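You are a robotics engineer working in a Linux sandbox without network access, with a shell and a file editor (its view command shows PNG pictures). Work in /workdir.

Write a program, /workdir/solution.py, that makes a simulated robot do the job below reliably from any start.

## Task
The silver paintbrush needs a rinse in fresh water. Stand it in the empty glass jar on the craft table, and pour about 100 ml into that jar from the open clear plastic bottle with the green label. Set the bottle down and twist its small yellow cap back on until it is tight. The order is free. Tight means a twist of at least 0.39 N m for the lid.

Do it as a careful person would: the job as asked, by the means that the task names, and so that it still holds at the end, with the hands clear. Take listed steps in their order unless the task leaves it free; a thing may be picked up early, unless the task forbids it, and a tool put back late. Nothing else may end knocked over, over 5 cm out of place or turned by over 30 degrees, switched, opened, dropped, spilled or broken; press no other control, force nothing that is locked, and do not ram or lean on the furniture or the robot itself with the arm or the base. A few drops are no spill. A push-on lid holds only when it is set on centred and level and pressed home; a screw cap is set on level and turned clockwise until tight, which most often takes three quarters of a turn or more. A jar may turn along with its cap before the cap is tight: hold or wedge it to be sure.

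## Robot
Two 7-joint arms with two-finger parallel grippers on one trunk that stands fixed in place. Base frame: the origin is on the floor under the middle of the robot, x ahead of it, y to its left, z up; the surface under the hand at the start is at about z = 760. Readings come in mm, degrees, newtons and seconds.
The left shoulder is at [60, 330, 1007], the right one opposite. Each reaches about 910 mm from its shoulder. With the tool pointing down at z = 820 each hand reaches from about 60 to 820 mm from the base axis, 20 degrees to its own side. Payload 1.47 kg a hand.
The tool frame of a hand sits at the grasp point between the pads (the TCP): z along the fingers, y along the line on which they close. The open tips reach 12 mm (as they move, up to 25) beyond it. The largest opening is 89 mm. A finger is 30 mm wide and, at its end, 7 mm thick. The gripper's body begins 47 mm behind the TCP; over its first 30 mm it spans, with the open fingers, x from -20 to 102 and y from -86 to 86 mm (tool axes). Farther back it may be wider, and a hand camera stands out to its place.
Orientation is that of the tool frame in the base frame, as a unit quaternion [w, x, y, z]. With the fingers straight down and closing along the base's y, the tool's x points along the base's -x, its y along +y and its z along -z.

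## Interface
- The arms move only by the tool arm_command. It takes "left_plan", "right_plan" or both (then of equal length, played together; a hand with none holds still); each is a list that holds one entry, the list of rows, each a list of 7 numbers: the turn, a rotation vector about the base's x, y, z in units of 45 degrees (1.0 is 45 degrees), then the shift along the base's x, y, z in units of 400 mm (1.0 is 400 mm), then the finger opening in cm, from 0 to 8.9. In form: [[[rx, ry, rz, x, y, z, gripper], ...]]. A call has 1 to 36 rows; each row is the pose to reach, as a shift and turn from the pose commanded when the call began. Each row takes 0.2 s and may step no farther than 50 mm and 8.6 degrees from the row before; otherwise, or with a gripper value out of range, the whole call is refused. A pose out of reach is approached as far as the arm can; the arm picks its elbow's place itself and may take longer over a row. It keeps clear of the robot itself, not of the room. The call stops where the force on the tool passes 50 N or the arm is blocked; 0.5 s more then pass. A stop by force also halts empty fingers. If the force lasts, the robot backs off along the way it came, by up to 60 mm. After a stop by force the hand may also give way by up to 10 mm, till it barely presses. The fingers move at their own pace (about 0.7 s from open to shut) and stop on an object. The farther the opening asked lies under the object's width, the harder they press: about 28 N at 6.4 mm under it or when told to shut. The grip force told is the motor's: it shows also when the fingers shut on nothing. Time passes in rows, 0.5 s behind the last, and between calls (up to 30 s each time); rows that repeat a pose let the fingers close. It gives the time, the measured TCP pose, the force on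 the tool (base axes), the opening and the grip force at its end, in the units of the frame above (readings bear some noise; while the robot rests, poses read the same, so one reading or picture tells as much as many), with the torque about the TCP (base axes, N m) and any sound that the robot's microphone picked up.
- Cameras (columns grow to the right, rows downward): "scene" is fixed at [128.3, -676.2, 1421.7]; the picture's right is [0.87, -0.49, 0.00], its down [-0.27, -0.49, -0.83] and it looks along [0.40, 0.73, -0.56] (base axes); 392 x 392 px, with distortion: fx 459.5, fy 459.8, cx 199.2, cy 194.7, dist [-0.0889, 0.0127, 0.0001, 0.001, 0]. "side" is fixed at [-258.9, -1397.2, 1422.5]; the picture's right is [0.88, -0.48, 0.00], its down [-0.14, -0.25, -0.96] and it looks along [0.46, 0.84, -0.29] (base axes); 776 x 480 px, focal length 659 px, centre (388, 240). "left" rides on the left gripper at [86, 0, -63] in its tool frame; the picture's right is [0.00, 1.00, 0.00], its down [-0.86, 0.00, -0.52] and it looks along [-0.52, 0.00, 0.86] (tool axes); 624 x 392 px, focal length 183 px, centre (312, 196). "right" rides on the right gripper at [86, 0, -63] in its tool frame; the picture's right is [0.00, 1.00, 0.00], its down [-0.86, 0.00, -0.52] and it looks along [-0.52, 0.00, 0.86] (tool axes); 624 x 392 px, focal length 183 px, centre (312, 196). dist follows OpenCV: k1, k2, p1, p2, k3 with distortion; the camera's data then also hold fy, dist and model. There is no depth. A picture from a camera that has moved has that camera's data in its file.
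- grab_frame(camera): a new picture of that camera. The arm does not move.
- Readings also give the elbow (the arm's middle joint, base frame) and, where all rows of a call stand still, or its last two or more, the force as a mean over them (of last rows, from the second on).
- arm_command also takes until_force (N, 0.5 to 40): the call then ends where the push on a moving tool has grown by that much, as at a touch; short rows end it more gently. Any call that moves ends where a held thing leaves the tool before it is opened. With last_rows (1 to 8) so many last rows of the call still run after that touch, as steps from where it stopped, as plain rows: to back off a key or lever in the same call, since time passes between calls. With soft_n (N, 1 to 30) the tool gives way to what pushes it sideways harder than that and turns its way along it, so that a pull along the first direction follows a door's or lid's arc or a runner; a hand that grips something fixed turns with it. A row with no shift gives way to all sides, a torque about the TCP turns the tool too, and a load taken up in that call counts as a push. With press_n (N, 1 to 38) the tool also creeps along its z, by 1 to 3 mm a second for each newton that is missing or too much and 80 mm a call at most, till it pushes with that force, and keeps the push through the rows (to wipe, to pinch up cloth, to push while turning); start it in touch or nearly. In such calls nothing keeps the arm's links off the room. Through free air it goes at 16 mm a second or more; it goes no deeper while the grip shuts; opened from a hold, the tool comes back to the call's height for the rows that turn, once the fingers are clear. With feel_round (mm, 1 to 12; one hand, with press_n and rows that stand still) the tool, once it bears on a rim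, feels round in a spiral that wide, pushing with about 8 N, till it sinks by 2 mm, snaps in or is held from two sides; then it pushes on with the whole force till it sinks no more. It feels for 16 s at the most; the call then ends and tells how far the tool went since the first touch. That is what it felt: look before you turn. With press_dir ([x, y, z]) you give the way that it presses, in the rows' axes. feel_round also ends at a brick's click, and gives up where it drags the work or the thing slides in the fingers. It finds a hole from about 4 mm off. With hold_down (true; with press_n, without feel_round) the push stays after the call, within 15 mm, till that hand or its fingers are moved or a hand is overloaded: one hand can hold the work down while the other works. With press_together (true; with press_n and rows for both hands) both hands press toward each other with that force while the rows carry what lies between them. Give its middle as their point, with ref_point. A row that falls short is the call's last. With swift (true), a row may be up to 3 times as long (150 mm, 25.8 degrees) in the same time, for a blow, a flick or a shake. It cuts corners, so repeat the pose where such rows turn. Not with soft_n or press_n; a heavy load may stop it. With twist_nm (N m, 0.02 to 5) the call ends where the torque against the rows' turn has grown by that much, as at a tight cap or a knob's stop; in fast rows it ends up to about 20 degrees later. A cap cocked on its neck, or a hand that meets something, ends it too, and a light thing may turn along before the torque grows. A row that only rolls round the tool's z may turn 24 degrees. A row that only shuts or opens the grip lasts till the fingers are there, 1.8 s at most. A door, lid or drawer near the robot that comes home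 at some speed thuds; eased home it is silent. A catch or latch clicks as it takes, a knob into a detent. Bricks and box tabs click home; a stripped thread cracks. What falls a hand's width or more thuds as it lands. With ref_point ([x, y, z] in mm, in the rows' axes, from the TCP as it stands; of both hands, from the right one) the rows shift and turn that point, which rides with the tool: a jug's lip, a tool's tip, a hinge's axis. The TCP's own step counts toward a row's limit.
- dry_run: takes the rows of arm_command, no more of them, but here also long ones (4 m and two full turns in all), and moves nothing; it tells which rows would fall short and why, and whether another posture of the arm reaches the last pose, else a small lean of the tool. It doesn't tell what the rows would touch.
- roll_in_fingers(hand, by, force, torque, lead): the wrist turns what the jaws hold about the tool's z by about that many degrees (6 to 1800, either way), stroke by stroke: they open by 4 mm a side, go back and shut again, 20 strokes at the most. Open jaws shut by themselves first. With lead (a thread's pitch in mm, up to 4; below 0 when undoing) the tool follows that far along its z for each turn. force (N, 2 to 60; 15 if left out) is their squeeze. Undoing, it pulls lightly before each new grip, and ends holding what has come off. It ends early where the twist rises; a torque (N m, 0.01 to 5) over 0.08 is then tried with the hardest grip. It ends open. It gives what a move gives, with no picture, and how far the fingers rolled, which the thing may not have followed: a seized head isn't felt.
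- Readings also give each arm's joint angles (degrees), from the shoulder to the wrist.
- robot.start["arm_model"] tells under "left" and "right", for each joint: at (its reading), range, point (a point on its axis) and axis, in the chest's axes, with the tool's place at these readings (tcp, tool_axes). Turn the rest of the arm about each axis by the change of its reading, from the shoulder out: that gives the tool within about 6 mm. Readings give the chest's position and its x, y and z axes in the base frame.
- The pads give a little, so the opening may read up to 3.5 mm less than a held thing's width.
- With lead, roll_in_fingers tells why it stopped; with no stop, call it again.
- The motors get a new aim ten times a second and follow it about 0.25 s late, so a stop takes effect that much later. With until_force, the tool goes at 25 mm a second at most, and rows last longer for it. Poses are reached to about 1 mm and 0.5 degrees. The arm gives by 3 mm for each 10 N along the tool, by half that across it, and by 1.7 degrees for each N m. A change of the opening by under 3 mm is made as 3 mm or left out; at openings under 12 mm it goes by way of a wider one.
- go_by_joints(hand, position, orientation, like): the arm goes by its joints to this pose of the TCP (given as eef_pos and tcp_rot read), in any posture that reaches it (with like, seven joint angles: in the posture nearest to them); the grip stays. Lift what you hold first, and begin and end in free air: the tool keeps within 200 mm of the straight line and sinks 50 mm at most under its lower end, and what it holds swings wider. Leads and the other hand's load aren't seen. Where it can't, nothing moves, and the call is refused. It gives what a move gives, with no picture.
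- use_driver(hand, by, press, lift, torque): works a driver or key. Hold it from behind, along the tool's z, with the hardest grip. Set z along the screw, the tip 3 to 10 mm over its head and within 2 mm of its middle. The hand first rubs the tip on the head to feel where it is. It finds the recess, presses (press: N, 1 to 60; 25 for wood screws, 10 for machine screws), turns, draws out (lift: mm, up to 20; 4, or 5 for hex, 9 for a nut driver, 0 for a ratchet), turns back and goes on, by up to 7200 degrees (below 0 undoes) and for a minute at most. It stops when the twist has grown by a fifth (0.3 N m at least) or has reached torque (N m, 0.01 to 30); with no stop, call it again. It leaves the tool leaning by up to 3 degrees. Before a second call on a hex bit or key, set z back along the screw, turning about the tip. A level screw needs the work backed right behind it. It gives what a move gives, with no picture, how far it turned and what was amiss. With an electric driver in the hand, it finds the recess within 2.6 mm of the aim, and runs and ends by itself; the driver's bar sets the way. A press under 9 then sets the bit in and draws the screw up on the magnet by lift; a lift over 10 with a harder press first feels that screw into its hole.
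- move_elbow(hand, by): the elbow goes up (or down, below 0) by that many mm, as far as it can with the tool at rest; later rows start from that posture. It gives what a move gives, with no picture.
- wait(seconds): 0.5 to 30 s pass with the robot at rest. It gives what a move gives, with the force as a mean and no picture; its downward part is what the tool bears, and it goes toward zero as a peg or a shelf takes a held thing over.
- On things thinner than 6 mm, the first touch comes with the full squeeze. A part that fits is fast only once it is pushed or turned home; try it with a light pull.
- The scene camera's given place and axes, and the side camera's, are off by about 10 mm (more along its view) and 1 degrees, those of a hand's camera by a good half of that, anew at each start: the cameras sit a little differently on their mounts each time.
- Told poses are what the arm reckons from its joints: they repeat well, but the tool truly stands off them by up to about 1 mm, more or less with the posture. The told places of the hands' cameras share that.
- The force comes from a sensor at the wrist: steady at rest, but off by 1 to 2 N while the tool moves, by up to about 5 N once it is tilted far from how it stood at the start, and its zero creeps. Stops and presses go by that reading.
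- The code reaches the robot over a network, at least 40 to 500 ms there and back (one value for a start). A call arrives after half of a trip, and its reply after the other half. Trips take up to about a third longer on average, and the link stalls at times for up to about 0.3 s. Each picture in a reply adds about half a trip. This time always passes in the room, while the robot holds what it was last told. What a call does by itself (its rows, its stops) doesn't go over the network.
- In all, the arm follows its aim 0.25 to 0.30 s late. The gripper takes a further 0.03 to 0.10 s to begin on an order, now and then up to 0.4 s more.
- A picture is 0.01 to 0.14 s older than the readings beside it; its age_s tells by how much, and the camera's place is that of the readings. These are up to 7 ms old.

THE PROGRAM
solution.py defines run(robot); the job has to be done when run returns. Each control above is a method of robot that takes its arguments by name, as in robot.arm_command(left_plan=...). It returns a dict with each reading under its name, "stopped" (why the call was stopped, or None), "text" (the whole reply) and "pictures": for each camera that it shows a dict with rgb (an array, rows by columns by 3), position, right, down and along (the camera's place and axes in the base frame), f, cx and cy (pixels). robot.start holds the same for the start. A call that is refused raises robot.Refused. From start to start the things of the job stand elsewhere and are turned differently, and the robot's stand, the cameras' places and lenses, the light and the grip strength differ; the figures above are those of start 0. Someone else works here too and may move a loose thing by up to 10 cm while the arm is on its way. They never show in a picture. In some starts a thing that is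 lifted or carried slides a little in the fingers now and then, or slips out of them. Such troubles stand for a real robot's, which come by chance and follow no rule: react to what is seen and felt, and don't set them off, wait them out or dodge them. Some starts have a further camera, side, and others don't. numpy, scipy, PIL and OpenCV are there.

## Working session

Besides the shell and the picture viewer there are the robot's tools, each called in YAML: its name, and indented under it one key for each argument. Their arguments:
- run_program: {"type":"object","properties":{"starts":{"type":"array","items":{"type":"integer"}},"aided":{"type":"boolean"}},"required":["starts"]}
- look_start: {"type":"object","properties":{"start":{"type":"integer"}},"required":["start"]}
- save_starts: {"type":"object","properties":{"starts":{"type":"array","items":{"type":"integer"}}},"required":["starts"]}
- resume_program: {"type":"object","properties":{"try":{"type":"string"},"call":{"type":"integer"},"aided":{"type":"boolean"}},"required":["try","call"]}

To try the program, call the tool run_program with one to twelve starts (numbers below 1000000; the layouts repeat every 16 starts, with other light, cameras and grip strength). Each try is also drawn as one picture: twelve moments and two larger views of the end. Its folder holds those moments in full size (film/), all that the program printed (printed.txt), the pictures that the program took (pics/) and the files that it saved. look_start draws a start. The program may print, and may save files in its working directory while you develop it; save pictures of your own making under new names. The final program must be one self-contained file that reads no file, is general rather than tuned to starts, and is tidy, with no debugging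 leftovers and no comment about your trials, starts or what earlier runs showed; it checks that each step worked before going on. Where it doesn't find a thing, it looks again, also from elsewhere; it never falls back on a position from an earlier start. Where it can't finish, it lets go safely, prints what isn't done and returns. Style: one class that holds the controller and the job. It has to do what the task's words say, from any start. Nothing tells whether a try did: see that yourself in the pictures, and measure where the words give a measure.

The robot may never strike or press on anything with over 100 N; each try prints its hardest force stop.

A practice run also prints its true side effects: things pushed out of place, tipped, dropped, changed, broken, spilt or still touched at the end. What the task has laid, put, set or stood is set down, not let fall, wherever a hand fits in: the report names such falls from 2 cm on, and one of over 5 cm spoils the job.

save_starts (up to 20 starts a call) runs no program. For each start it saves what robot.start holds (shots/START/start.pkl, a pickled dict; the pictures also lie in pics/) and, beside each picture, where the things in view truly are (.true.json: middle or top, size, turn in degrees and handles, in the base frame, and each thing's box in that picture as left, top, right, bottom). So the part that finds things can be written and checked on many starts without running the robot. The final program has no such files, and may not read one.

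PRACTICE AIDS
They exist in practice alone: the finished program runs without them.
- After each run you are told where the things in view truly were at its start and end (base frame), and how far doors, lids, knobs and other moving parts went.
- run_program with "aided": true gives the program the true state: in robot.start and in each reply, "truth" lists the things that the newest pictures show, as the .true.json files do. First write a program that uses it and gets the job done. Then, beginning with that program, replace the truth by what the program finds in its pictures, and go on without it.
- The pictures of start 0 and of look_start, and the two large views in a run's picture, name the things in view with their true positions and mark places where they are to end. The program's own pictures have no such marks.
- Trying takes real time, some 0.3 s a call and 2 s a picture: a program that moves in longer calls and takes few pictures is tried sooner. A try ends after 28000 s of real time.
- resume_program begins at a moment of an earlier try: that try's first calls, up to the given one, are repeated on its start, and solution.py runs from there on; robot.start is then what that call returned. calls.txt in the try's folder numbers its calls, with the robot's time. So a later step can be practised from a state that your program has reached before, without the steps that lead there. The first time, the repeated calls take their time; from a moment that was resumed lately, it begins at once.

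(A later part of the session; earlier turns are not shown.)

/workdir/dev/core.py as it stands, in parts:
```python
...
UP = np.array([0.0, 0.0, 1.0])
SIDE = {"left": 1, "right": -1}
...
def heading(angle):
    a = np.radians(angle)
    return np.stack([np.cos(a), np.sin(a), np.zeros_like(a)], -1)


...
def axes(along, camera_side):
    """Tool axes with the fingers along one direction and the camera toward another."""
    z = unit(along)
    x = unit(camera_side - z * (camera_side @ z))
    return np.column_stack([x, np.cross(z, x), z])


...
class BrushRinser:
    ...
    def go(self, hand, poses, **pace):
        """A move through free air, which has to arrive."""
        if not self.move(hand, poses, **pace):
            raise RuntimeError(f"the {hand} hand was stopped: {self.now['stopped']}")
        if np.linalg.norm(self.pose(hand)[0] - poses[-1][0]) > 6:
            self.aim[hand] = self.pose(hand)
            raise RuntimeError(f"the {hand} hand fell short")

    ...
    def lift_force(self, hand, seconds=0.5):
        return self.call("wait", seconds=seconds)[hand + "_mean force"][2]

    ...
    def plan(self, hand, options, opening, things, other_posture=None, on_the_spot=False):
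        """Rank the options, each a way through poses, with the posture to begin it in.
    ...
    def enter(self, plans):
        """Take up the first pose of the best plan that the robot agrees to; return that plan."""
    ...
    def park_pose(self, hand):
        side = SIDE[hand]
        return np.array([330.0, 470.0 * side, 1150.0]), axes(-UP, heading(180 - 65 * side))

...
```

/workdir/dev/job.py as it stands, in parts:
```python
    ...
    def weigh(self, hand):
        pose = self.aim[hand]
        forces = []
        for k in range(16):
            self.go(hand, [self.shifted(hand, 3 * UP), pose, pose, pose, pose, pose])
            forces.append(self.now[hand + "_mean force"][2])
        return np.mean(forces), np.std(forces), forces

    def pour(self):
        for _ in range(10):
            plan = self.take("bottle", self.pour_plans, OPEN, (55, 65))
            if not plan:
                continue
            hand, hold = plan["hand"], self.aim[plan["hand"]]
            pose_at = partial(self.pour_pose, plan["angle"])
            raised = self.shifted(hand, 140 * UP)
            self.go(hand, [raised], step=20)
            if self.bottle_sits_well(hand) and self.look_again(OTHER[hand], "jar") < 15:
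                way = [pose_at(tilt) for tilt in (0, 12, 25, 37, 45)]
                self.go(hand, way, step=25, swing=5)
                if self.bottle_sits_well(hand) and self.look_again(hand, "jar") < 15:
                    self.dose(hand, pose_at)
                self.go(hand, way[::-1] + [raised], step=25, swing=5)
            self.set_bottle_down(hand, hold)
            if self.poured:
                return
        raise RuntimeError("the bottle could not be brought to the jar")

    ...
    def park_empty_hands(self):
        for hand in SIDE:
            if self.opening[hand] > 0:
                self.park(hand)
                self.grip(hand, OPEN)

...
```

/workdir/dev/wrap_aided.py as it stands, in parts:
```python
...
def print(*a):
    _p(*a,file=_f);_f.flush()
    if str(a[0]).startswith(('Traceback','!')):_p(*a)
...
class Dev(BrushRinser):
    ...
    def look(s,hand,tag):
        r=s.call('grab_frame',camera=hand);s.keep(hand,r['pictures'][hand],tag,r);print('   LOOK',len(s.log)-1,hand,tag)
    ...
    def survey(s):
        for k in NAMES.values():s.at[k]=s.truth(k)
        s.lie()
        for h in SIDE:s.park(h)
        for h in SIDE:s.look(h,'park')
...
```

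```bash
cd /workdir; tail -32 runs/010_start17/out.txt | head -19| cut -c1-220; grep -vE '^[0-9]+ (arm|dry)|LOOK' runs/010_start2/out.txt | cut -c1-250 | grep -v ' T ' | head -90
```

```text
      T jar [341.0, -227.0, 810.0] yaw -159.0 tilt 0
      T cap [400.0, 120.0, 766.0] yaw -90.0 tilt 0
1 go_ l 5.6 [329.9, 470.3, 1150.2] F [0.2, -0.4, 0.1] w 88.8   (array([ -3.3, -32.6, -15.6, 114.9,  -8.2,  96.5,  97.6]), array([ -4.3, -32.4, -14.9, 114.9,  -8. ,  96.5,  97.2]))
2 dry_run every row is in reach
3 go_ r 11.8 [329.7, -470.4, 1150.0] F [-0.1, 0.2, 0.1] w 88.8   (array([ 14.5, -36.4, -25.9, 114.5, -15.1,  98.6, 106. ]), array([ 18.7, -37.5, -28. , 114.3, -16.8,  99.4, 108. ]))
4 dry_run every row is in reach
   LOOK 2 left park
   LOOK 3 right park
7 go_ r 17.1 [457.1, 15.6, 1091.3] F [0.2, -0.1, 0.7] w 88.8   (array([ 66.2,  37. ,   1.4,  74. , -68. , 121.7, 120. ]), array([ 63.8,  36.9,   5.1,  74.2, -69.8, 122.8, 120.4]))
8 dry_run every row is in reach
   LOOK 4 right again bottle
10 arm r 19.1 [457.2, 15.3, 1091.6] F [0.2, -0.3, 0.7] w 88.8   
11 arm r 21.2 [457.3, 15.7, 887.3] F [0.4, -0.1, 0.9] w 88.8   
   LOOK 5 right again bottle
13 arm r 26.7 [499.6, -59.1, 841.9] F [0.0, 0.0, 0.6] w 88.8   
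14 arm r 29.1 [499.4, -57.8, 842.1] F [0.0, 0.1, 0.6] w 60.5   
15 arm r 31.3 [499.6, -58.4, 946.2] F [0.1, 0.1, -4.0] w 48.0 stopped in row 7 (right hand): the held thing left the tool; the commanded pose is now the  
      T bottle [494.0, -51.0, 888.0] yaw -131.0 tilt 2
Traceback (most recent call last):
1 go_ l 2.7 [329.8, 470.5, 1149.4] F [0.0, 0.0, 0.0] w 88.8   (array([-79.8, -39.5,  30.9, 114.1,  19.6, 100.7,  63.5]), array([-82.9, -40.8,  32.4, 113.8,  20.9, 101.5,  62.1]))
3 go_ r 8.0 [330.4, -469.5, 1150.2] F [0.0, 0.2, 0.0] w 88.8   (array([-35.2, -31. ,   5. , 115. ,   2.8,  95.8,  84.2]), array([-36.6, -31.1,   6. , 115.1,   3.1,  95.8,  83.8]))
7 go_ r 14.4 [371.8, 148.9, 1092.5] F [0.1, 0.1, 0.3] w 88.8   (array([   2.8,   15. ,   33.3,  109.9,   79.9,   77.9, -121.4]), array([   1.5,   15. ,   34.8,  110.2,   79.8,   77.3, -121.5]))
INHAND [24.4  0.5 -8. ]
INHAND [24.2  0.4 -7.9]
WEIGH0 (np.float64(-3.845625), np.float64(0.059368420688106625), [-3.76, -3.91, -3.86, -3.83, -3.73, -3.83, -3.92, -3.95, -3.81, -3.83, -3.9, -3.87, -3.85, -3.9, -3.78, -3.8])
DOSE 58.0 67.1 -3.9 -3.8 -3.82 8.5 10.2
DOSE 58.0 68.3 -3.8 -3.8 -3.8 0.0 10.2
DOSE 59.0 70.3 -3.7 -3.7 -3.67 0.0 10.2
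DOSE 60.0 72.3 -3.5 -3.7 -3.64 -18.5 -18.5
DOSE 62.0 74.3 -3.8 -3.8 -3.78 0.0 0.0
DOSE 64.0 76.4 -3.5 -3.7 -3.66 -17.0 -28.1
DOSE 66.0 78.4 -3.6 -3.7 -3.64 -9.3 -14.4
DOSE 68.0 80.5 -3.5 -3.7 -3.67 -17.0 -28.0
DOSE 70.0 82.6 -3.6 -3.7 -3.71 -8.5 -14.0
DOSE 72.0 84.6 -3.6 -3.7 -3.75 -9.3 -14.4
DOSE 74.0 86.7 -3.8 -3.8 -3.81 0.0 0.0
DOSE 76.0 88.7 -3.9 -4.0 -3.92 -8.5 -13.6
DOSE 78.0 90.8 -4.0 -4.0 -3.92 0.0 0.0
DOSE 80.0 92.8 -3.8 -3.7 -3.8 9.3 14.4
DOSE 80.0 94.0 -3.7 -3.6 -3.8 8.5 24.6
DOSE 80.0 95.1 -3.6 -3.8 -3.81 -18.5 4.2
DOSE 81.0 97.3 -3.8 -3.7 -3.73 7.8 9.6
DOSE 81.0 98.5 -3.7 -3.7 -3.68 0.0 9.6
DOSE 82.0 100.5 -3.6 -3.6 -3.55 0.0 9.6
DOSE 83.0 102.6 -3.5 -3.4 -3.42 8.5 23.6
DOSE 83.0 103.7 -3.4 -3.4 -3.38 0.0 23.6
DOSE 84.0 105.8 -3.0 -3.1 -3.19 -8.5 9.6
DOSE 85.0 107.8 -3.1 -3.0 -3.02 8.5 19.8
DOSE 85.0 108.9 -3.0 -2.9 -2.94 9.3 30.0
DOSE 85.0 110.1 -2.9 -2.8 -2.87 8.5 40.2
DOSE 85.0 111.2 -2.8 -2.9 -2.81 -9.3 30.0
DOSE 86.0 113.3 -2.6 -2.6 -2.59 0.0 25.8
DOSE 87.0 115.3 -2.5 -2.4 -2.47 9.3 40.2
DOSE 87.0 116.5 -2.4 -2.4 -2.39 0.0 40.2
DOSE 88.0 118.7 -2.5 -2.1 -2.33 34.0 98.0
WEIGH1 (np.float64(-2.2737499999999997), np.float64(0.0634305722818263), [-2.21, -2.29, -2.24, -2.29, -2.18, -2.27, -2.29, -2.26, -2.33, -2.26, -2.24, -2.22, -2.18, -2.42, -2.34, -2.36])
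115 go_ r 175.6 [329.9, -470.2, 1150.5] F [0.1, 0.2, 0.1] w 88.4   (array([-80. , -39.4,  31.2, 113.7,  19.5, 101. ,  63.8]), array([-82.9, -40.8,  32.4, 113.9,  20.9, 101.5,  62.1]))
118 go_ l 181.5 [349.8, 120.3, 1050.0] F [-0.3, -0.1, -0.1] w 88.8   (array([ 24.3, -24.2,   9.5, 126.5,   3.9,  77.2,   2.1]), array([ 24.8, -23.9,   9.1, 126.3,   3.8,  77.4,   2.3]))
SEAT [-0.1 -0.3 -0.6]
137 go_ l 203.1 [329.9, 470.8, 1150.0] F [-0.2, 0.2, -0.4] w 49.5   (array([-29.7, -30.7,   1.5, 114.9,   0.7,  95.9,  86.6]), array([-30.1, -30.8,   1.7, 115.1,   0.9,  95.7,  86.5]))
141 go_ r 210.3 [388.8, 162.8, 1091.6] F [0.0, 0.2, 0.1] w 88.4   (array([   7.5,   32.1,   32.7,   88.5,   65.1,   87.8, -114.9]), array([   8.1,   32. ,   31.8,   88.3,   65.3,   88.3, -115.1]))
149 go_ l 221.9 [332.4, 218.5, 1099.9] F [-0.1, 0.3, -0.4] w 88.4   (array([-25.2, -43.3,  29.7, 125.3,  19.7,  93.9, 103.7]), array([-25.3, -43.5,  29.6, 125.4,  19.9,  93.9, 103.5]))
157 rol l 245.4 [331.9, 219.4, 990.2] F [-0.6, 0.2, -0.4] w 47.2 the twist at the wrist rose to the torque asked for ['fingers rolled: 261.0', 'strokes: 3', 'stopped: the twist at the wrist rose to the torque asked for'] 
163 go_ l 254.0 [329.4, 470.0, 1150.2] F [-0.3, 0.2, -0.1] w 88.8   (array([ -3.8, -32.6, -15.2, 115. ,  -8.2,  96.5,  97.4]), array([ -4.3, -32.4, -14.9, 114.9,  -8. ,  96.5,  97.2]))
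169 go_ r 264.4 [329.8, -469.8, 1150.1] F [0.2, 0.2, 0.2] w 88.8   (array([-80. , -39.8,  31.1, 114. ,  19.6, 100.7,  63.8]), array([-82.9, -40.8,  32.4, 113.9,  20.9, 101.5,  62.1]))
172 go_ r 277.4 [449.3, -123.7, 1069.7] F [0.0, 0.2, -0.1] w 88.8   (array([ -6.8,  -8.9,  31.8, 108.2,   4.9,  79.5, 114. ]), array([ -7.8,  -9. ,  32.9, 108.1,   5. ,  79.5, 113.9]))
193 go_ r 314.4 [329.6, -470.4, 1150.2] F [0.1, 0.0, 0.6] w 30.0   (array([  1.2, -33.1, -18.3, 114.7,  -9.8,  97.2,  99.6]), array([  2.7, -33.5, -19.1, 114.8, -10.5,  97.1, 100.2]))
```

View /workdir/runs/010_start2/film.png

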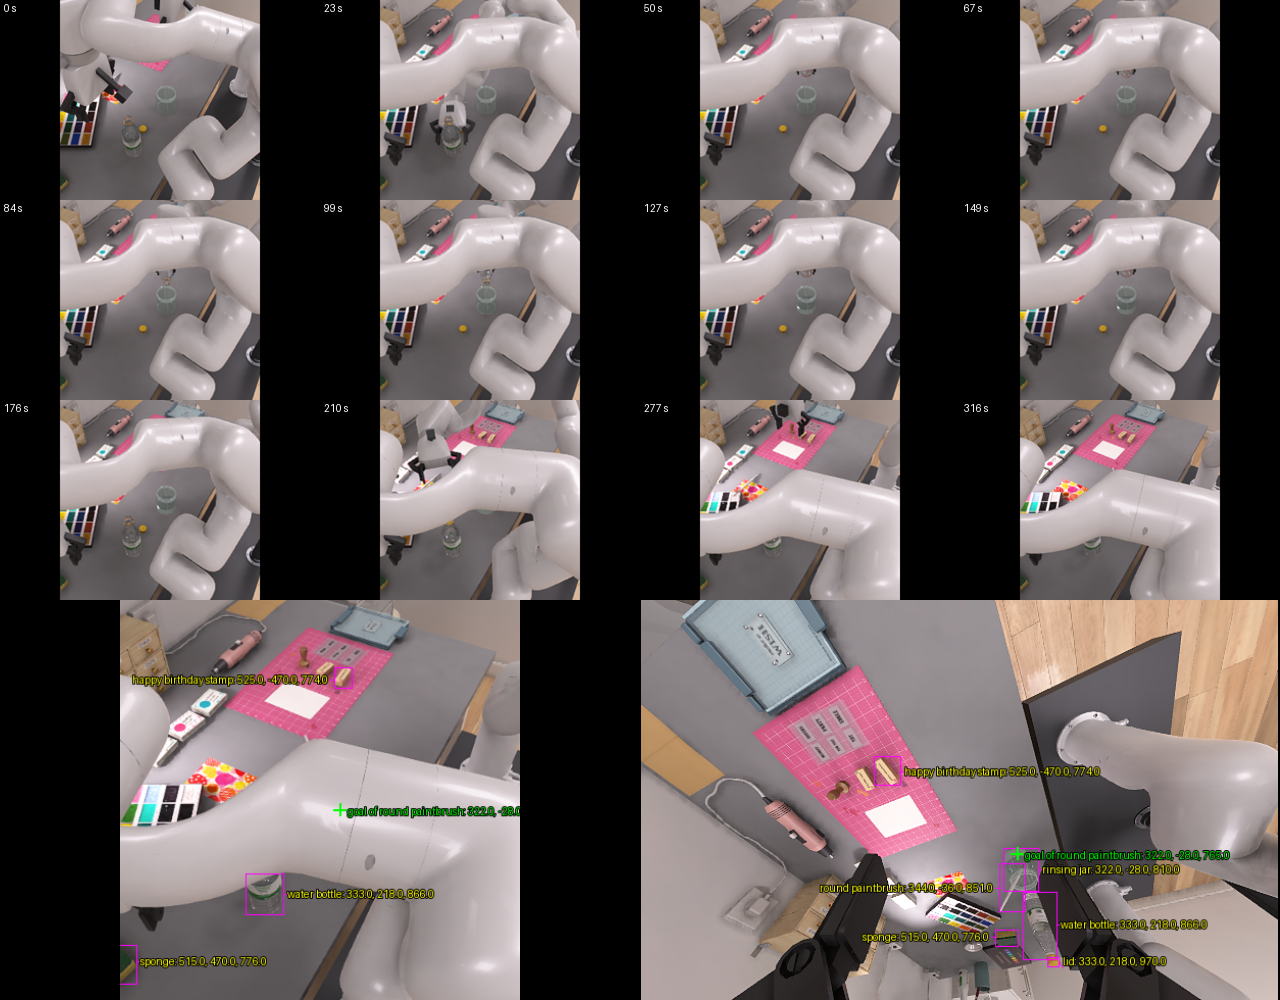

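```bash
cd /workdir/dev; python3 - <<'E'
s=open('/workdir/dev/core.py').read()
s=s.replace("return np.array([330.0, 470.0 * side, 1150.0]), axes(-UP, heading(180 - 65 * side))","return np.array([310.0, 420.0 * side, 1150.0]), axes(-UP - 0.45 * heading(90 * side), heading(180))")
open('/workdir/dev/core.py','w').write(s)
E
cat > wrap_flow.py <<'E'

class Flow(Dev):
    def call(s,control,**a):
        r=super().call(control,**a)
        if 't' in r:s.rd.append((control,s.phase,{k:v for k,v in r.items() if k not in('pictures','text','truth')},s.T['bottle']))
        return r
    def dose(s,hand,pose_at):
        def rest(n,sec=0.5):
            return [s.lift_force(hand,sec) for _ in range(n)]
        s.hand=hand
        s.go(hand,[pose_at(56)],step=15,swing=3)
        s.phase=('weigh0',56);print('W0',s.weigh(hand))
        s.phase=('still',56);print('STILL',rest(12),rest(6,2.0))
        tilt=56;flow=0;tot=0
        while tilt<100:
            tilt+=2;s.phase=('step',tilt)
            s.go(hand,[pose_at(tilt)]*4)
            f=[s.now[hand+'_mean force'][2]]+rest(3)
            if f[-1]-f[0]>0.06 or flow:
                f+=rest(11);flow+=1;tot+=f[-1]-f[0]
            print('STEP',tilt,f)
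            if tot>0.75:break
        s.phase=('back',tilt);s.go(hand,[pose_at(tilt-10),pose_at(56)],step=15,swing=4)
        s.phase=('weigh1',56);print('W1',s.weigh(hand));s.phase=None
        s.poured=100
    def run(s):
        s.survey();s.pour();s.park_empty_hands()
        opts=[]
        for a in range(0,360,15):
            d=heading(a);t=axes(d-0.1*UP+0*d,-UP);t=axes(d-0.25*UP,UP);p=s.at['jar']-d*110+62*UP
            opts.append({'way':[(p+250*UP,t),(p,t)]})
        pl=s.enter([p for h in SIDE for p in s.plan(h,opts,89,['jar','bottle'])]);s.go(pl['hand'],pl['way'][1:]);s.look(pl['hand'],'level')
def run(robot):
    j=Flow(robot);j.rd=[];j.phase=None;j.hand=None
    try:j.run()
    except Exception:print(traceback.format_exc())
    pickle.dump(j.log,open('log.pkl','wb'));pickle.dump((j.hand,j.rd),open('rd.pkl','wb'))
E
sed -i 's/            self.go(hand, \[raised\], step=20)/            self.move(hand, [raised], step=20)/' job.py
cat core.py job.py wrap_aided.py wrap_flow.py > ../solution.py
```

```text
(no output)
```

run_program:
  starts: [0,1,5,7,12,17]
  aided: true

```text
start 0: the program ran to its end; ended at 486 s after 373 calls; force stops 0; side effects: none; picture: runs/011_start0/film.png
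truly, at the start (base frame, mm): round paintbrush middle [626.0, -52.0, 777.0], turned 90.0 degrees; rinse jar top [324.0, -156.0, 765.0], turned -31.0 degrees; water bottle middle [421.0, -47.0, 866.0], turned -77.0 degrees; rinsing jar middle [324.0, -156.0, 810.0], turned -31.0 degrees; lid middle [350.0, 70.0, 766.0], turned -90.0 degrees
truly, at the end (base frame, mm): round paintbrush middle [626.0, -52.0, 777.0], turned 90.0 degrees; rinse jar top [324.0, -156.0, 765.0], turned -31.0 degrees; water bottle middle [418.0, -41.0, 866.0], turned -75.0 degrees; rinsing jar middle [324.0, -156.0, 810.0], turned -31.0 degrees; blank card middle [595.0, -385.0, 762.0], turned -92.0 degrees; happy birthday stamp middle [525.0, -520.0, 774.0], turned -86.0 degrees; lid middle [350.0, 70.0, 766.0], turned -90.0 degrees; balloon card middle [596.0, -38.0, 760.0], turned -90.0 degrees; pink craft mat middle [605.0, -494.0, 761.0], turned -90.0 degrees; thank you stamp middle [585.0, -525.0, 774.0], turned -96.0 degrees; clear yay stamp middle [556.0, -618.0, 764.0], turned -94.0 degrees; sponge middle [515.0, 420.0, 776.0]; ink blending tool middle [660.0, -530.0, 793.0], turned -90.0 degrees; white paint pan middle [626.0, 37.0, 774.0], turned -60.0 degrees; black paint pan middle [598.0, 85.0, 774.0], turned -60.0 degrees

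start 1: the program ran to its end; ended at 356 s after 236 calls; force stops 0; side effects: none; picture: runs/011_start1/film.png
truly, at the start (base frame, mm): round paintbrush middle [676.0, -2.0, 777.0], turned 90.0 degrees; rinse jar top [341.0, -227.0, 765.0], turned -159.0 degrees; water bottle middle [497.0, -54.0, 866.0], turned -122.0 degrees; rinsing jar middle [341.0, -227.0, 810.0], turned -159.0 degrees; lid middle [400.0, 120.0, 766.0], turned -90.0 degrees; rust paint pan middle [594.0, 230.0, 774.0], turned -60.0 degrees; ochre paint pan middle [567.0, 278.0, 773.0], turned -60.0 degrees; sepia paint pan middle [621.0, 183.0, 774.0], turned -60.0 degrees; black paint pan middle [648.0, 135.0, 774.0], turned -60.0 degrees
truly, at the end (base frame, mm): round paintbrush middle [676.0, -2.0, 777.0], turned 90.0 degrees; rinse jar top [341.0, -227.0, 765.0], turned -159.0 degrees; water bottle middle [496.0, -51.0, 866.0], turned -121.0 degrees; rinsing jar middle [341.0, -227.0, 810.0], turned -159.0 degrees; lid middle [400.0, 120.0, 766.0], turned -90.0 degrees; balloon card middle [646.0, 12.0, 760.0], turned -90.0 degrees; blank card middle [645.0, -335.0, 762.0], turned -92.0 degrees; white paint pan middle [676.0, 87.0, 774.0], turned -60.0 degrees; black paint pan middle [648.0, 135.0, 774.0], turned -60.0 degrees; sepia paint pan middle [621.0, 183.0, 774.0], turned -60.0 degrees; happy birthday stamp middle [575.0, -470.0, 774.0], turned -86.0 degrees; rust paint pan middle [594.0, 230.0, 774.0], turned -60.0 degrees; purple paint pan middle [712.0, 108.0, 774.0], turned -60.0 degrees; indigo paint pan middle [685.0, 156.0, 774.0], turned -60.0 degrees

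start 5: the program ran to its end; ended at 382 s after 251 calls; force stops 0; side effects: none; picture: runs/011_start5/film.png
truly, at the start (base frame, mm): round paintbrush middle [626.0, -52.0, 777.0], turned 90.0 degrees; rinse jar top [357.0, -420.0, 765.0], turned -53.0 degrees; water bottle middle [231.0, 78.0, 866.0], turned -74.0 degrees; rinsing jar middle [357.0, -420.0, 810.0], turned -53.0 degrees; lid middle [350.0, 70.0, 766.0], turned -90.0 degrees; rust paint pan middle [544.0, 180.0, 774.0], turned -60.0 degrees; sepia paint pan middle [571.0, 133.0, 774.0], turned -60.0 degrees; ochre paint pan middle [517.0, 228.0, 773.0], turned -60.0 degrees; black paint pan middle [598.0, 85.0, 774.0], turned -60.0 degrees
truly, at the end (base frame, mm): round paintbrush middle [626.0, -52.0, 777.0], turned 90.0 degrees; rinse jar top [357.0, -420.0, 765.0], turned -53.0 degrees; water bottle middle [230.0, 78.0, 866.0], turned -74.0 degrees; rinsing jar middle [357.0, -420.0, 810.0], turned -53.0 degrees; blank card middle [595.0, -385.0, 762.0], turned -92.0 degrees; happy birthday stamp middle [525.0, -520.0, 774.0], turned -86.0 degrees; pink craft mat middle [605.0, -494.0, 761.0], turned -90.0 degrees; thank you stamp middle [585.0, -525.0, 774.0], turned -96.0 degrees; ink blending tool middle [660.0, -530.0, 793.0], turned -90.0 degrees; balloon card middle [596.0, -38.0, 760.0], turned -90.0 degrees; clear yay stamp middle [556.0, -618.0, 764.0], turned -94.0 degrees; clear for you stamp middle [602.0, -621.0, 764.0], turned -94.0 degrees; lid middle [350.0, 70.0, 766.0], turned -90.0 degrees; clear smile stamp middle [552.0, -666.0, 764.0], turned -94.0 degrees; clear stamp sheet middle [600.0, -645.0, 762.0], turned -94.0 degrees; clear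 hooray stamp middle [647.0, -624.0, 764.0], turned -94.0 degrees

start 7: the program ran to its end; ended at 444 s after 306 calls; force stops 0; side effects: none; picture: runs/011_start7/film.png
truly, at the start (base frame, mm): round paintbrush middle [676.0, -2.0, 777.0], turned 90.0 degrees; rinse jar top [350.0, -198.0, 765.0], turned 133.0 degrees; water bottle middle [424.0, -17.0, 866.0], turned 94.0 degrees; rinsing jar middle [350.0, -198.0, 810.0], turned 133.0 degrees; lid middle [400.0, 120.0, 766.0], turned -90.0 degrees; rust paint pan middle [594.0, 230.0, 774.0], turned -60.0 degrees; sepia paint pan middle [621.0, 183.0, 774.0], turned -60.0 degrees; ochre paint pan middle [567.0, 278.0, 773.0], turned -60.0 degrees; black paint pan middle [648.0, 135.0, 774.0], turned -60.0 degrees; balloon card middle [646.0, 12.0, 760.0], turned -90.0 degrees; white paint pan middle [676.0, 87.0, 774.0], turned -60.0 degrees; violet paint pan middle [631.0, 251.0, 774.0], turned -60.0 degrees; navy paint pan middle [658.0, 203.0, 774.0], turned -60.0 degrees
truly, at the end (base frame, mm): round paintbrush middle [676.0, -2.0, 777.0], turned 90.0 degrees; rinse jar top [350.0, -198.0, 765.0], turned 133.0 degrees; water bottle middle [424.0, -17.0, 866.0], turned 93.0 degrees; rinsing jar middle [350.0, -198.0, 810.0], turned 133.0 degrees; happy birthday stamp middle [575.0, -470.0, 774.0], turned -86.0 degrees; blank card middle [645.0, -335.0, 762.0], turned -92.0 degrees; thank you stamp middle [635.0, -475.0, 774.0], turned -96.0 degrees; pink craft mat middle [655.0, -444.0, 761.0], turned -90.0 degrees; ink blending tool middle [710.0, -480.0, 793.0], turned -90.0 degrees; lid middle [400.0, 120.0, 766.0], turned -90.0 degrees; clear stamp sheet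 middle [650.0, -595.0, 762.0], turned -94.0 degrees

start 12: the program ran to its end; ended at 570 s after 381 calls; force stops 0; side effects: none; picture: runs/011_start12/film.png
truly, at the start (base frame, mm): round paintbrush middle [676.0, 48.0, 777.0], turned 90.0 degrees; rinse jar top [430.0, -322.0, 765.0], turned 2.0 degrees; water bottle middle [521.0, -70.0, 866.0], turned 153.0 degrees; rinsing jar middle [430.0, -322.0, 810.0], turned 2.0 degrees; lid middle [400.0, 170.0, 766.0], turned -90.0 degrees; balloon card middle [646.0, 62.0, 760.0], turned -90.0 degrees; sepia paint pan middle [621.0, 233.0, 774.0], turned -60.0 degrees; black paint pan middle [648.0, 185.0, 774.0], turned -60.0 degrees; rust paint pan middle [594.0, 280.0, 774.0], turned -60.0 degrees; white paint pan middle [676.0, 137.0, 774.0], turned -60.0 degrees
truly, at the end (base frame, mm): round paintbrush middle [676.0, 48.0, 777.0], turned 90.0 degrees; rinse jar top [430.0, -322.0, 765.0], turned 2.0 degrees; water bottle middle [514.0, -41.0, 866.0], turned 150.0 degrees; rinsing jar middle [430.0, -322.0, 810.0], turned 2.0 degrees; happy birthday stamp middle [575.0, -420.0, 774.0], turned -86.0 degrees; blank card middle [645.0, -285.0, 762.0], turned -92.0 degrees; thank you stamp middle [635.0, -425.0, 774.0], turned -96.0 degrees; pink craft mat middle [655.0, -394.0, 761.0], turned -90.0 degrees; clear yay stamp middle [606.0, -518.0, 764.0], turned -94.0 degrees; clear smile stamp middle [602.0, -566.0, 764.0], turned -94.0 degrees; clear for you stamp middle [652.0, -521.0, 764.0], turned -94.0 degrees; ink blending tool middle [710.0, -430.0, 793.0], turned -90.0 degrees; clear stamp sheet middle [650.0, -545.0, 762.0], turned -94.0 degrees; clear party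 stamp middle [648.0, -569.0, 764.0], turned -94.0 degrees; lid middle [400.0, 170.0, 766.0], turned -90.0 degrees
truly, parts that move: stamp press lid turns from 0 (shut) to 178 (open) degrees: -0.2 at the start, -0.2 to -0.2 on the way, -0.2 at the end

start 17: the program ran to its end; ended at 506 s after 328 calls; force stops 0; side effects: none; picture: runs/011_start17/film.png
truly, at the start (base frame, mm): round paintbrush middle [676.0, -2.0, 777.0], turned 90.0 degrees; rinse jar top [341.0, -227.0, 765.0], turned -159.0 degrees; water bottle middle [497.0, -54.0, 866.0], turned -122.0 degrees; rinsing jar middle [341.0, -227.0, 810.0], turned -159.0 degrees; lid middle [400.0, 120.0, 766.0], turned -90.0 degrees
truly, at the end (base frame, mm): round paintbrush middle [676.0, -2.0, 777.0], turned 90.0 degrees; rinse jar top [341.0, -227.0, 765.0], turned -159.0 degrees; water bottle middle [494.0, -43.0, 866.0], turned -120.0 degrees; rinsing jar middle [341.0, -227.0, 810.0], turned -159.0 degrees; lid middle [400.0, 120.0, 766.0], turned -90.0 degrees; balloon card middle [646.0, 12.0, 760.0], turned -90.0 degrees; blank card middle [645.0, -335.0, 762.0], turned -92.0 degrees; white paint pan middle [676.0, 87.0, 774.0], turned -60.0 degrees; black paint pan middle [648.0, 135.0, 774.0], turned -60.0 degrees; sepia paint pan middle [621.0, 183.0, 774.0], turned -60.0 degrees; happy birthday stamp middle [575.0, -470.0, 774.0], turned -86.0 degrees; rust paint pan middle [594.0, 230.0, 774.0], turned -60.0 degrees; purple paint pan middle [712.0, 108.0, 774.0], turned -60.0 degrees; indigo paint pan middle [685.0, 156.0, 774.0], turned -60.0 degrees
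```

```bash
cd /workdir; for d in runs/011*; do echo == $d; grep -E '^(W0|W1|STILL|INHAND)' $d/out.txt | sed 's/np.float64//g' | cut -c1-200; grep STEP $d/out.txt | tail -5; done
```

```text
== runs/011_start0
INHAND [23.9  0.5 -8. ]
INHAND [25.   0.4 -8.6]
W0 ((-3.0525), (0.19825803892906838), [-3.17, -3.27, -2.73, -3.25, -3.23, -2.72, -2.97, -2.94, -3.27, -3.02, -3.25, -3.28, -2.92, -3.01, -3.08, -2.73])
STILL [-2.73, -2.73, -2.74, -2.73, -2.71, -2.71, -2.72, -2.72, -2.73, -2.72, -2.71, -2.71] [-2.7, -2.7, -2.74, -2.74, -2.71, -2.69]
W1 ((-1.374375), (0.13990928980950482), [-1.61, -1.18, -1.18, -1.29, -1.26, -1.56, -1.32, -1.22, -1.56, -1.42, -1.5, -1.5, -1.29, -1.34, -1.49, -1.27])
STEP 86 [-3.14, -3.19, -3.21, -3.2, -3.19, -3.2, -3.19, -3.18, -3.17, -3.17, -3.17, -3.18, -3.17, -3.17, -3.18]
STEP 88 [-2.89, -2.86, -2.8, -2.74, -2.68, -2.68, -2.67, -2.68, -2.68, -2.67, -2.68, -2.69, -2.69, -2.68, -2.68]
STEP 90 [-2.55, -2.56, -2.5, -2.44, -2.4, -2.36, -2.37, -2.37, -2.37, -2.37, -2.36, -2.36, -2.36, -2.36, -2.34]
STEP 92 [-2.35, -2.24, -2.17, -2.12, -2.08, -2.03, -2.0, -2.02, -2.01, -2.0, -2.01, -2.02, -2.02, -1.99, -1.99]
STEP 94 [-1.8, -1.76, -1.71, -1.65, -1.62, -1.56, -1.56, -1.55, -1.53, -1.53, -1.52, -1.52, -1.51, -1.51, -1.5]
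== runs/011_start1
INHAND [24.3 -0.1 -7.4]
INHAND [24.   0.4 -7.9]
W0 ((-4.14375), (0.09033790732577326), [-4.03, -4.27, -4.08, -4.06, -4.02, -4.22, -4.21, -4.18, -4.17, -4.19, -4.2, -4.21, -4.29, -4.08, -3.98, -4.11])
STILL [-4.1, -4.12, -4.12, -4.14, -4.12, -4.13, -4.13, -4.14, -4.12, -4.1, -4.1, -4.1] [-4.09, -4.08, -4.08, -4.11, -4.13, -4.11]
W1 ((-2.786875), (0.1122340606723289), [-2.8, -2.73, -2.61, -2.6, -2.71, -2.65, -2.79, -2.75, -2.77, -2.79, -2.98, -2.93, -2.83, -2.79, -2.98, -2.88])
STEP 78 [-3.99, -4.03, -4.01, -4.02, -4.03, -4.05, -4.06, -4.07, -4.06, -4.08, -4.08, -4.08, -4.09, -4.07, -4.08]
STEP 80 [-4.09, -3.99, -3.95, -3.91, -3.89, -3.88, -3.88, -3.9, -3.9, -3.92, -3.89, -3.89, -3.88, -3.9, -3.87]
STEP 82 [-3.77, -3.72, -3.67, -3.63, -3.59, -3.56, -3.54, -3.53, -3.51, -3.51, -3.51, -3.52, -3.54, -3.52, -3.49]
STEP 84 [-3.49, -3.44, -3.37, -3.31, -3.28, -3.26, -3.25, -3.26, -3.26, -3.26, -3.26, -3.25, -3.26, -3.29, -3.29]
STEP 86 [-3.24, -3.22, -3.14, -3.09, -3.03, -3.01, -2.98, -2.97, -2.95, -2.93, -2.94, -2.9, -2.89, -2.88, -2.89]
== runs/011_start12
INHAND [22.9  0.1 -7.1]
INHAND [ 8.6 -0.1 -9.1]
INHAND [-34.8   0.2  -9.3]
INHAND [23.8  0.5 -8.3]
INHAND [18.3  0.  -8.4]
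W0 ((-3.15625), (0.15369917859247006), [-3.27, -3.2, -3.28, -3.12, -3.2, -3.45, -3.35, -3.22, -3.12, -2.94, -3.33, -2.96, -2.95, -3.1, -2.94, -3.07])
STILL [-3.08, -3.07, -3.03, -3.02, -3.01, -2.97, -2.99, -3.01, -2.99, -2.94, -2.91, -2.9] [-2.92, -2.92, -2.93, -2.95, -2.99, -3.0]
W1 ((-1.873125), (0.15135714180374837), [-1.63, -1.91, -1.85, -2.13, -1.74, -1.95, -1.86, -1.56, -1.75, -1.87, -1.82, -2.02, -2.11, -1.89, -2.02, -1.86])
STEP 88 [-3.49, -3.56, -3.56, -3.58, -3.59, -3.59, -3.61, -3.64, -3.64, -3.66, -3.64, -3.61, -3.61, -3.64, -3.64]
STEP 90 [-3.77, -3.75, -3.72, -3.66, -3.64, -3.62, -3.6, -3.61, -3.62, -3.66, -3.66, -3.69, -3.68, -3.72, -3.68]
STEP 92 [-3.52, -3.51, -3.41, -3.34, -3.28, -3.21, -3.17, -3.12, -3.08, -3.11, -3.1, -3.09, -3.08, -3.08, -3.07]
STEP 94 [-3.08, -3.0, -2.9, -2.84, -2.78, -2.77, -2.76, -2.73, -2.69, -2.68, -2.66, -2.64, -2.62, -2.59, -2.57]
STEP 96 [-2.36, -2.24, -2.18, -2.09, -2.07, -2.02, -1.97, -1.96, -1.93, -1.92, -1.9, -1.92, -1.91, -1.93, -1.92]
== runs/011_start17
INHAND [23.7  0.4 -7.6]
INHAND [21.5  1.  -7.4]
W0 ((-4.0725), (0.055509008277936256), [-4.13, -4.11, -4.06, -4.11, -4.05, -4.04, -4.04, -4.14, -4.14, -4.08, -4.17, -4.05, -4.05, -4.01, -4.03, -3.95])
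STILL [-3.93, -3.93, -3.91, -3.92, -3.95, -3.92, -3.91, -3.89, -3.89, -3.91, -3.92, -3.94] [-3.96, -3.96, -3.98, -4.02, -3.99, -3.99]
W1 ((-2.519375), (0.04478682144336653), [-2.51, -2.5, -2.51, -2.57, -2.57, -2.53, -2.58, -2.5, -2.58, -2.47, -2.54, -2.43, -2.51, -2.57, -2.46, -2.48])
STEP 80 [-4.02, -4.1, -4.11, -4.11, -4.11, -4.12, -4.12, -4.1, -4.09, -4.07, -4.08, -4.13, -4.13, -4.12, -4.11]
STEP 82 [-4.08, -4.08, -4.08, -4.07, -4.07, -4.09, -4.08, -4.06, -4.05, -4.09, -4.07, -4.09, -4.08, -4.08, -4.07]
STEP 84 [-4.07, -4.01, -3.99, -3.94, -3.91, -3.9, -3.88, -3.87, -3.88, -3.85, -3.87, -3.88, -3.87, -3.86, -3.87]
STEP 86 [-3.75, -3.65, -3.55, -3.48, -3.41, -3.4, -3.39, -3.38, -3.38, -3.38, -3.39, -3.39, -3.4, -3.39, -3.4]
STEP 88 [-3.34, -3.19, -3.09, -3.01, -2.92, -2.87, -2.81, -2.76, -2.77, -2.76, -2.75, -2.71, -2.71, -2.69, -2.64]
== runs/011_start5
INHAND [23.   0.1 -6.4]
INHAND [23.5 -0.7 -7.3]
W0 ((-3.92875), (0.09967917284969814), [-4.05, -4.04, -3.86, -3.95, -4.02, -3.82, -3.83, -3.95, -3.85, -3.85, -4.04, -3.76, -3.92, -3.82, -4.08, -4.02])
STILL [-3.98, -3.96, -3.96, -3.99, -3.96, -3.93, -3.95, -3.92, -3.9, -3.94, -3.89, -3.91] [-3.89, -3.89, -3.94, -3.98, -3.98, -4.0]
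W1 ((-3.1731249999999998), (0.13316900681089427), [-3.07, -3.17, -3.17, -3.35, -3.22, -3.22, -3.15, -3.23, -3.18, -3.19, -3.46, -3.29, -3.16, -2.95, -2.9, -3.06])
STEP 74 [-3.98, -4.05, -4.05, -4.0, -3.98, -3.96, -3.99, -3.99, -4.04, -4.06, -4.04, -4.0, -3.99, -4.02, -4.0]
STEP 76 [-3.79, -3.86, -3.86, -3.82, -3.81, -3.84, -3.84, -3.85, -3.81, -3.78, -3.78, -3.79, -3.8, -3.77, -3.8]
STEP 78 [-3.81, -3.9, -3.9, -3.92, -3.94, -3.95, -3.96, -4.01, -3.95, -3.99, -3.97, -3.97, -3.95, -3.96, -3.95]
STEP 80 [-3.79, -3.66, -3.61, -3.54, -3.56, -3.56, -3.56, -3.57, -3.56, -3.58, -3.57, -3.53, -3.55, -3.59, -3.55]
STEP 82 [-3.72, -3.64, -3.6, -3.54, -3.5, -3.42, -3.4, -3.39, -3.4, -3.4, -3.42, -3.42, -3.38, -3.41, -3.42]
== runs/011_start7
INHAND [23.2  0.4 -7.3]
INHAND [23.6  0.1 -7.2]
W0 ((-4.469374999999999), (0.12720400691409073), [-4.33, -4.27, -4.35, -4.45, -4.61, -4.58, -4.59, -4.62, -4.51, -4.57, -4.34, -4.44, -4.31, -4.36, -4.69, -4.49])
STILL [-4.48, -4.45, -4.44, -4.46, -4.45, -4.47, -4.45, -4.41, -4.46, -4.41, -4.41, -4.4] [-4.41, -4.41, -4.42, -4.41, -4.41, -4.45]
W1 ((-3.22875), (0.13312940133569293), [-3.1, -3.39, -3.1, -3.2, -3.06, -3.1, -3.09, -3.27, -3.39, -3.41, -3.28, -3.16, -3.25, -3.23, -3.12, -3.51])
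STEP 80 [-3.3, -3.34, -3.31, -3.32, -3.35, -3.37, -3.38, -3.34, -3.35, -3.36, -3.33, -3.35, -3.36, -3.34, -3.37]
STEP 82 [-3.27, -3.36, -3.37, -3.31, -3.33, -3.32, -3.33, -3.35, -3.34, -3.36, -3.32, -3.28, -3.26, -3.27, -3.27]
STEP 84 [-3.13, -3.12, -3.07, -3.06, -3.03, -3.02, -3.04, -3.0, -3.0, -2.99, -3.02, -2.95, -2.93, -2.92, -2.94]
STEP 86 [-2.79, -2.73, -2.66, -2.59, -2.56, -2.48, -2.47, -2.49, -2.45, -2.43, -2.44, -2.44, -2.46, -2.47, -2.46]
STEP 88 [-2.09, -1.99, -1.9, -1.84, -1.76, -1.71, -1.7, -1.71, -1.66, -1.66, -1.7, -1.68, -1.7, -1.7, -1.73]
```

```bash
cd /workdir; ls; ls dev
```

```text
dev
pics
runs
shots
solution.py
start0
base.py
core.py
fing.pkl
fing.py
fing2.py
job.py
kin.py
m.png
maps.py
mont.py
rect.py
rights.png
scenes.png
show.py
t1.py
t2.py
tplan.py
wrap_aided.py
wrap_flow.py
wrap_slide.py
```

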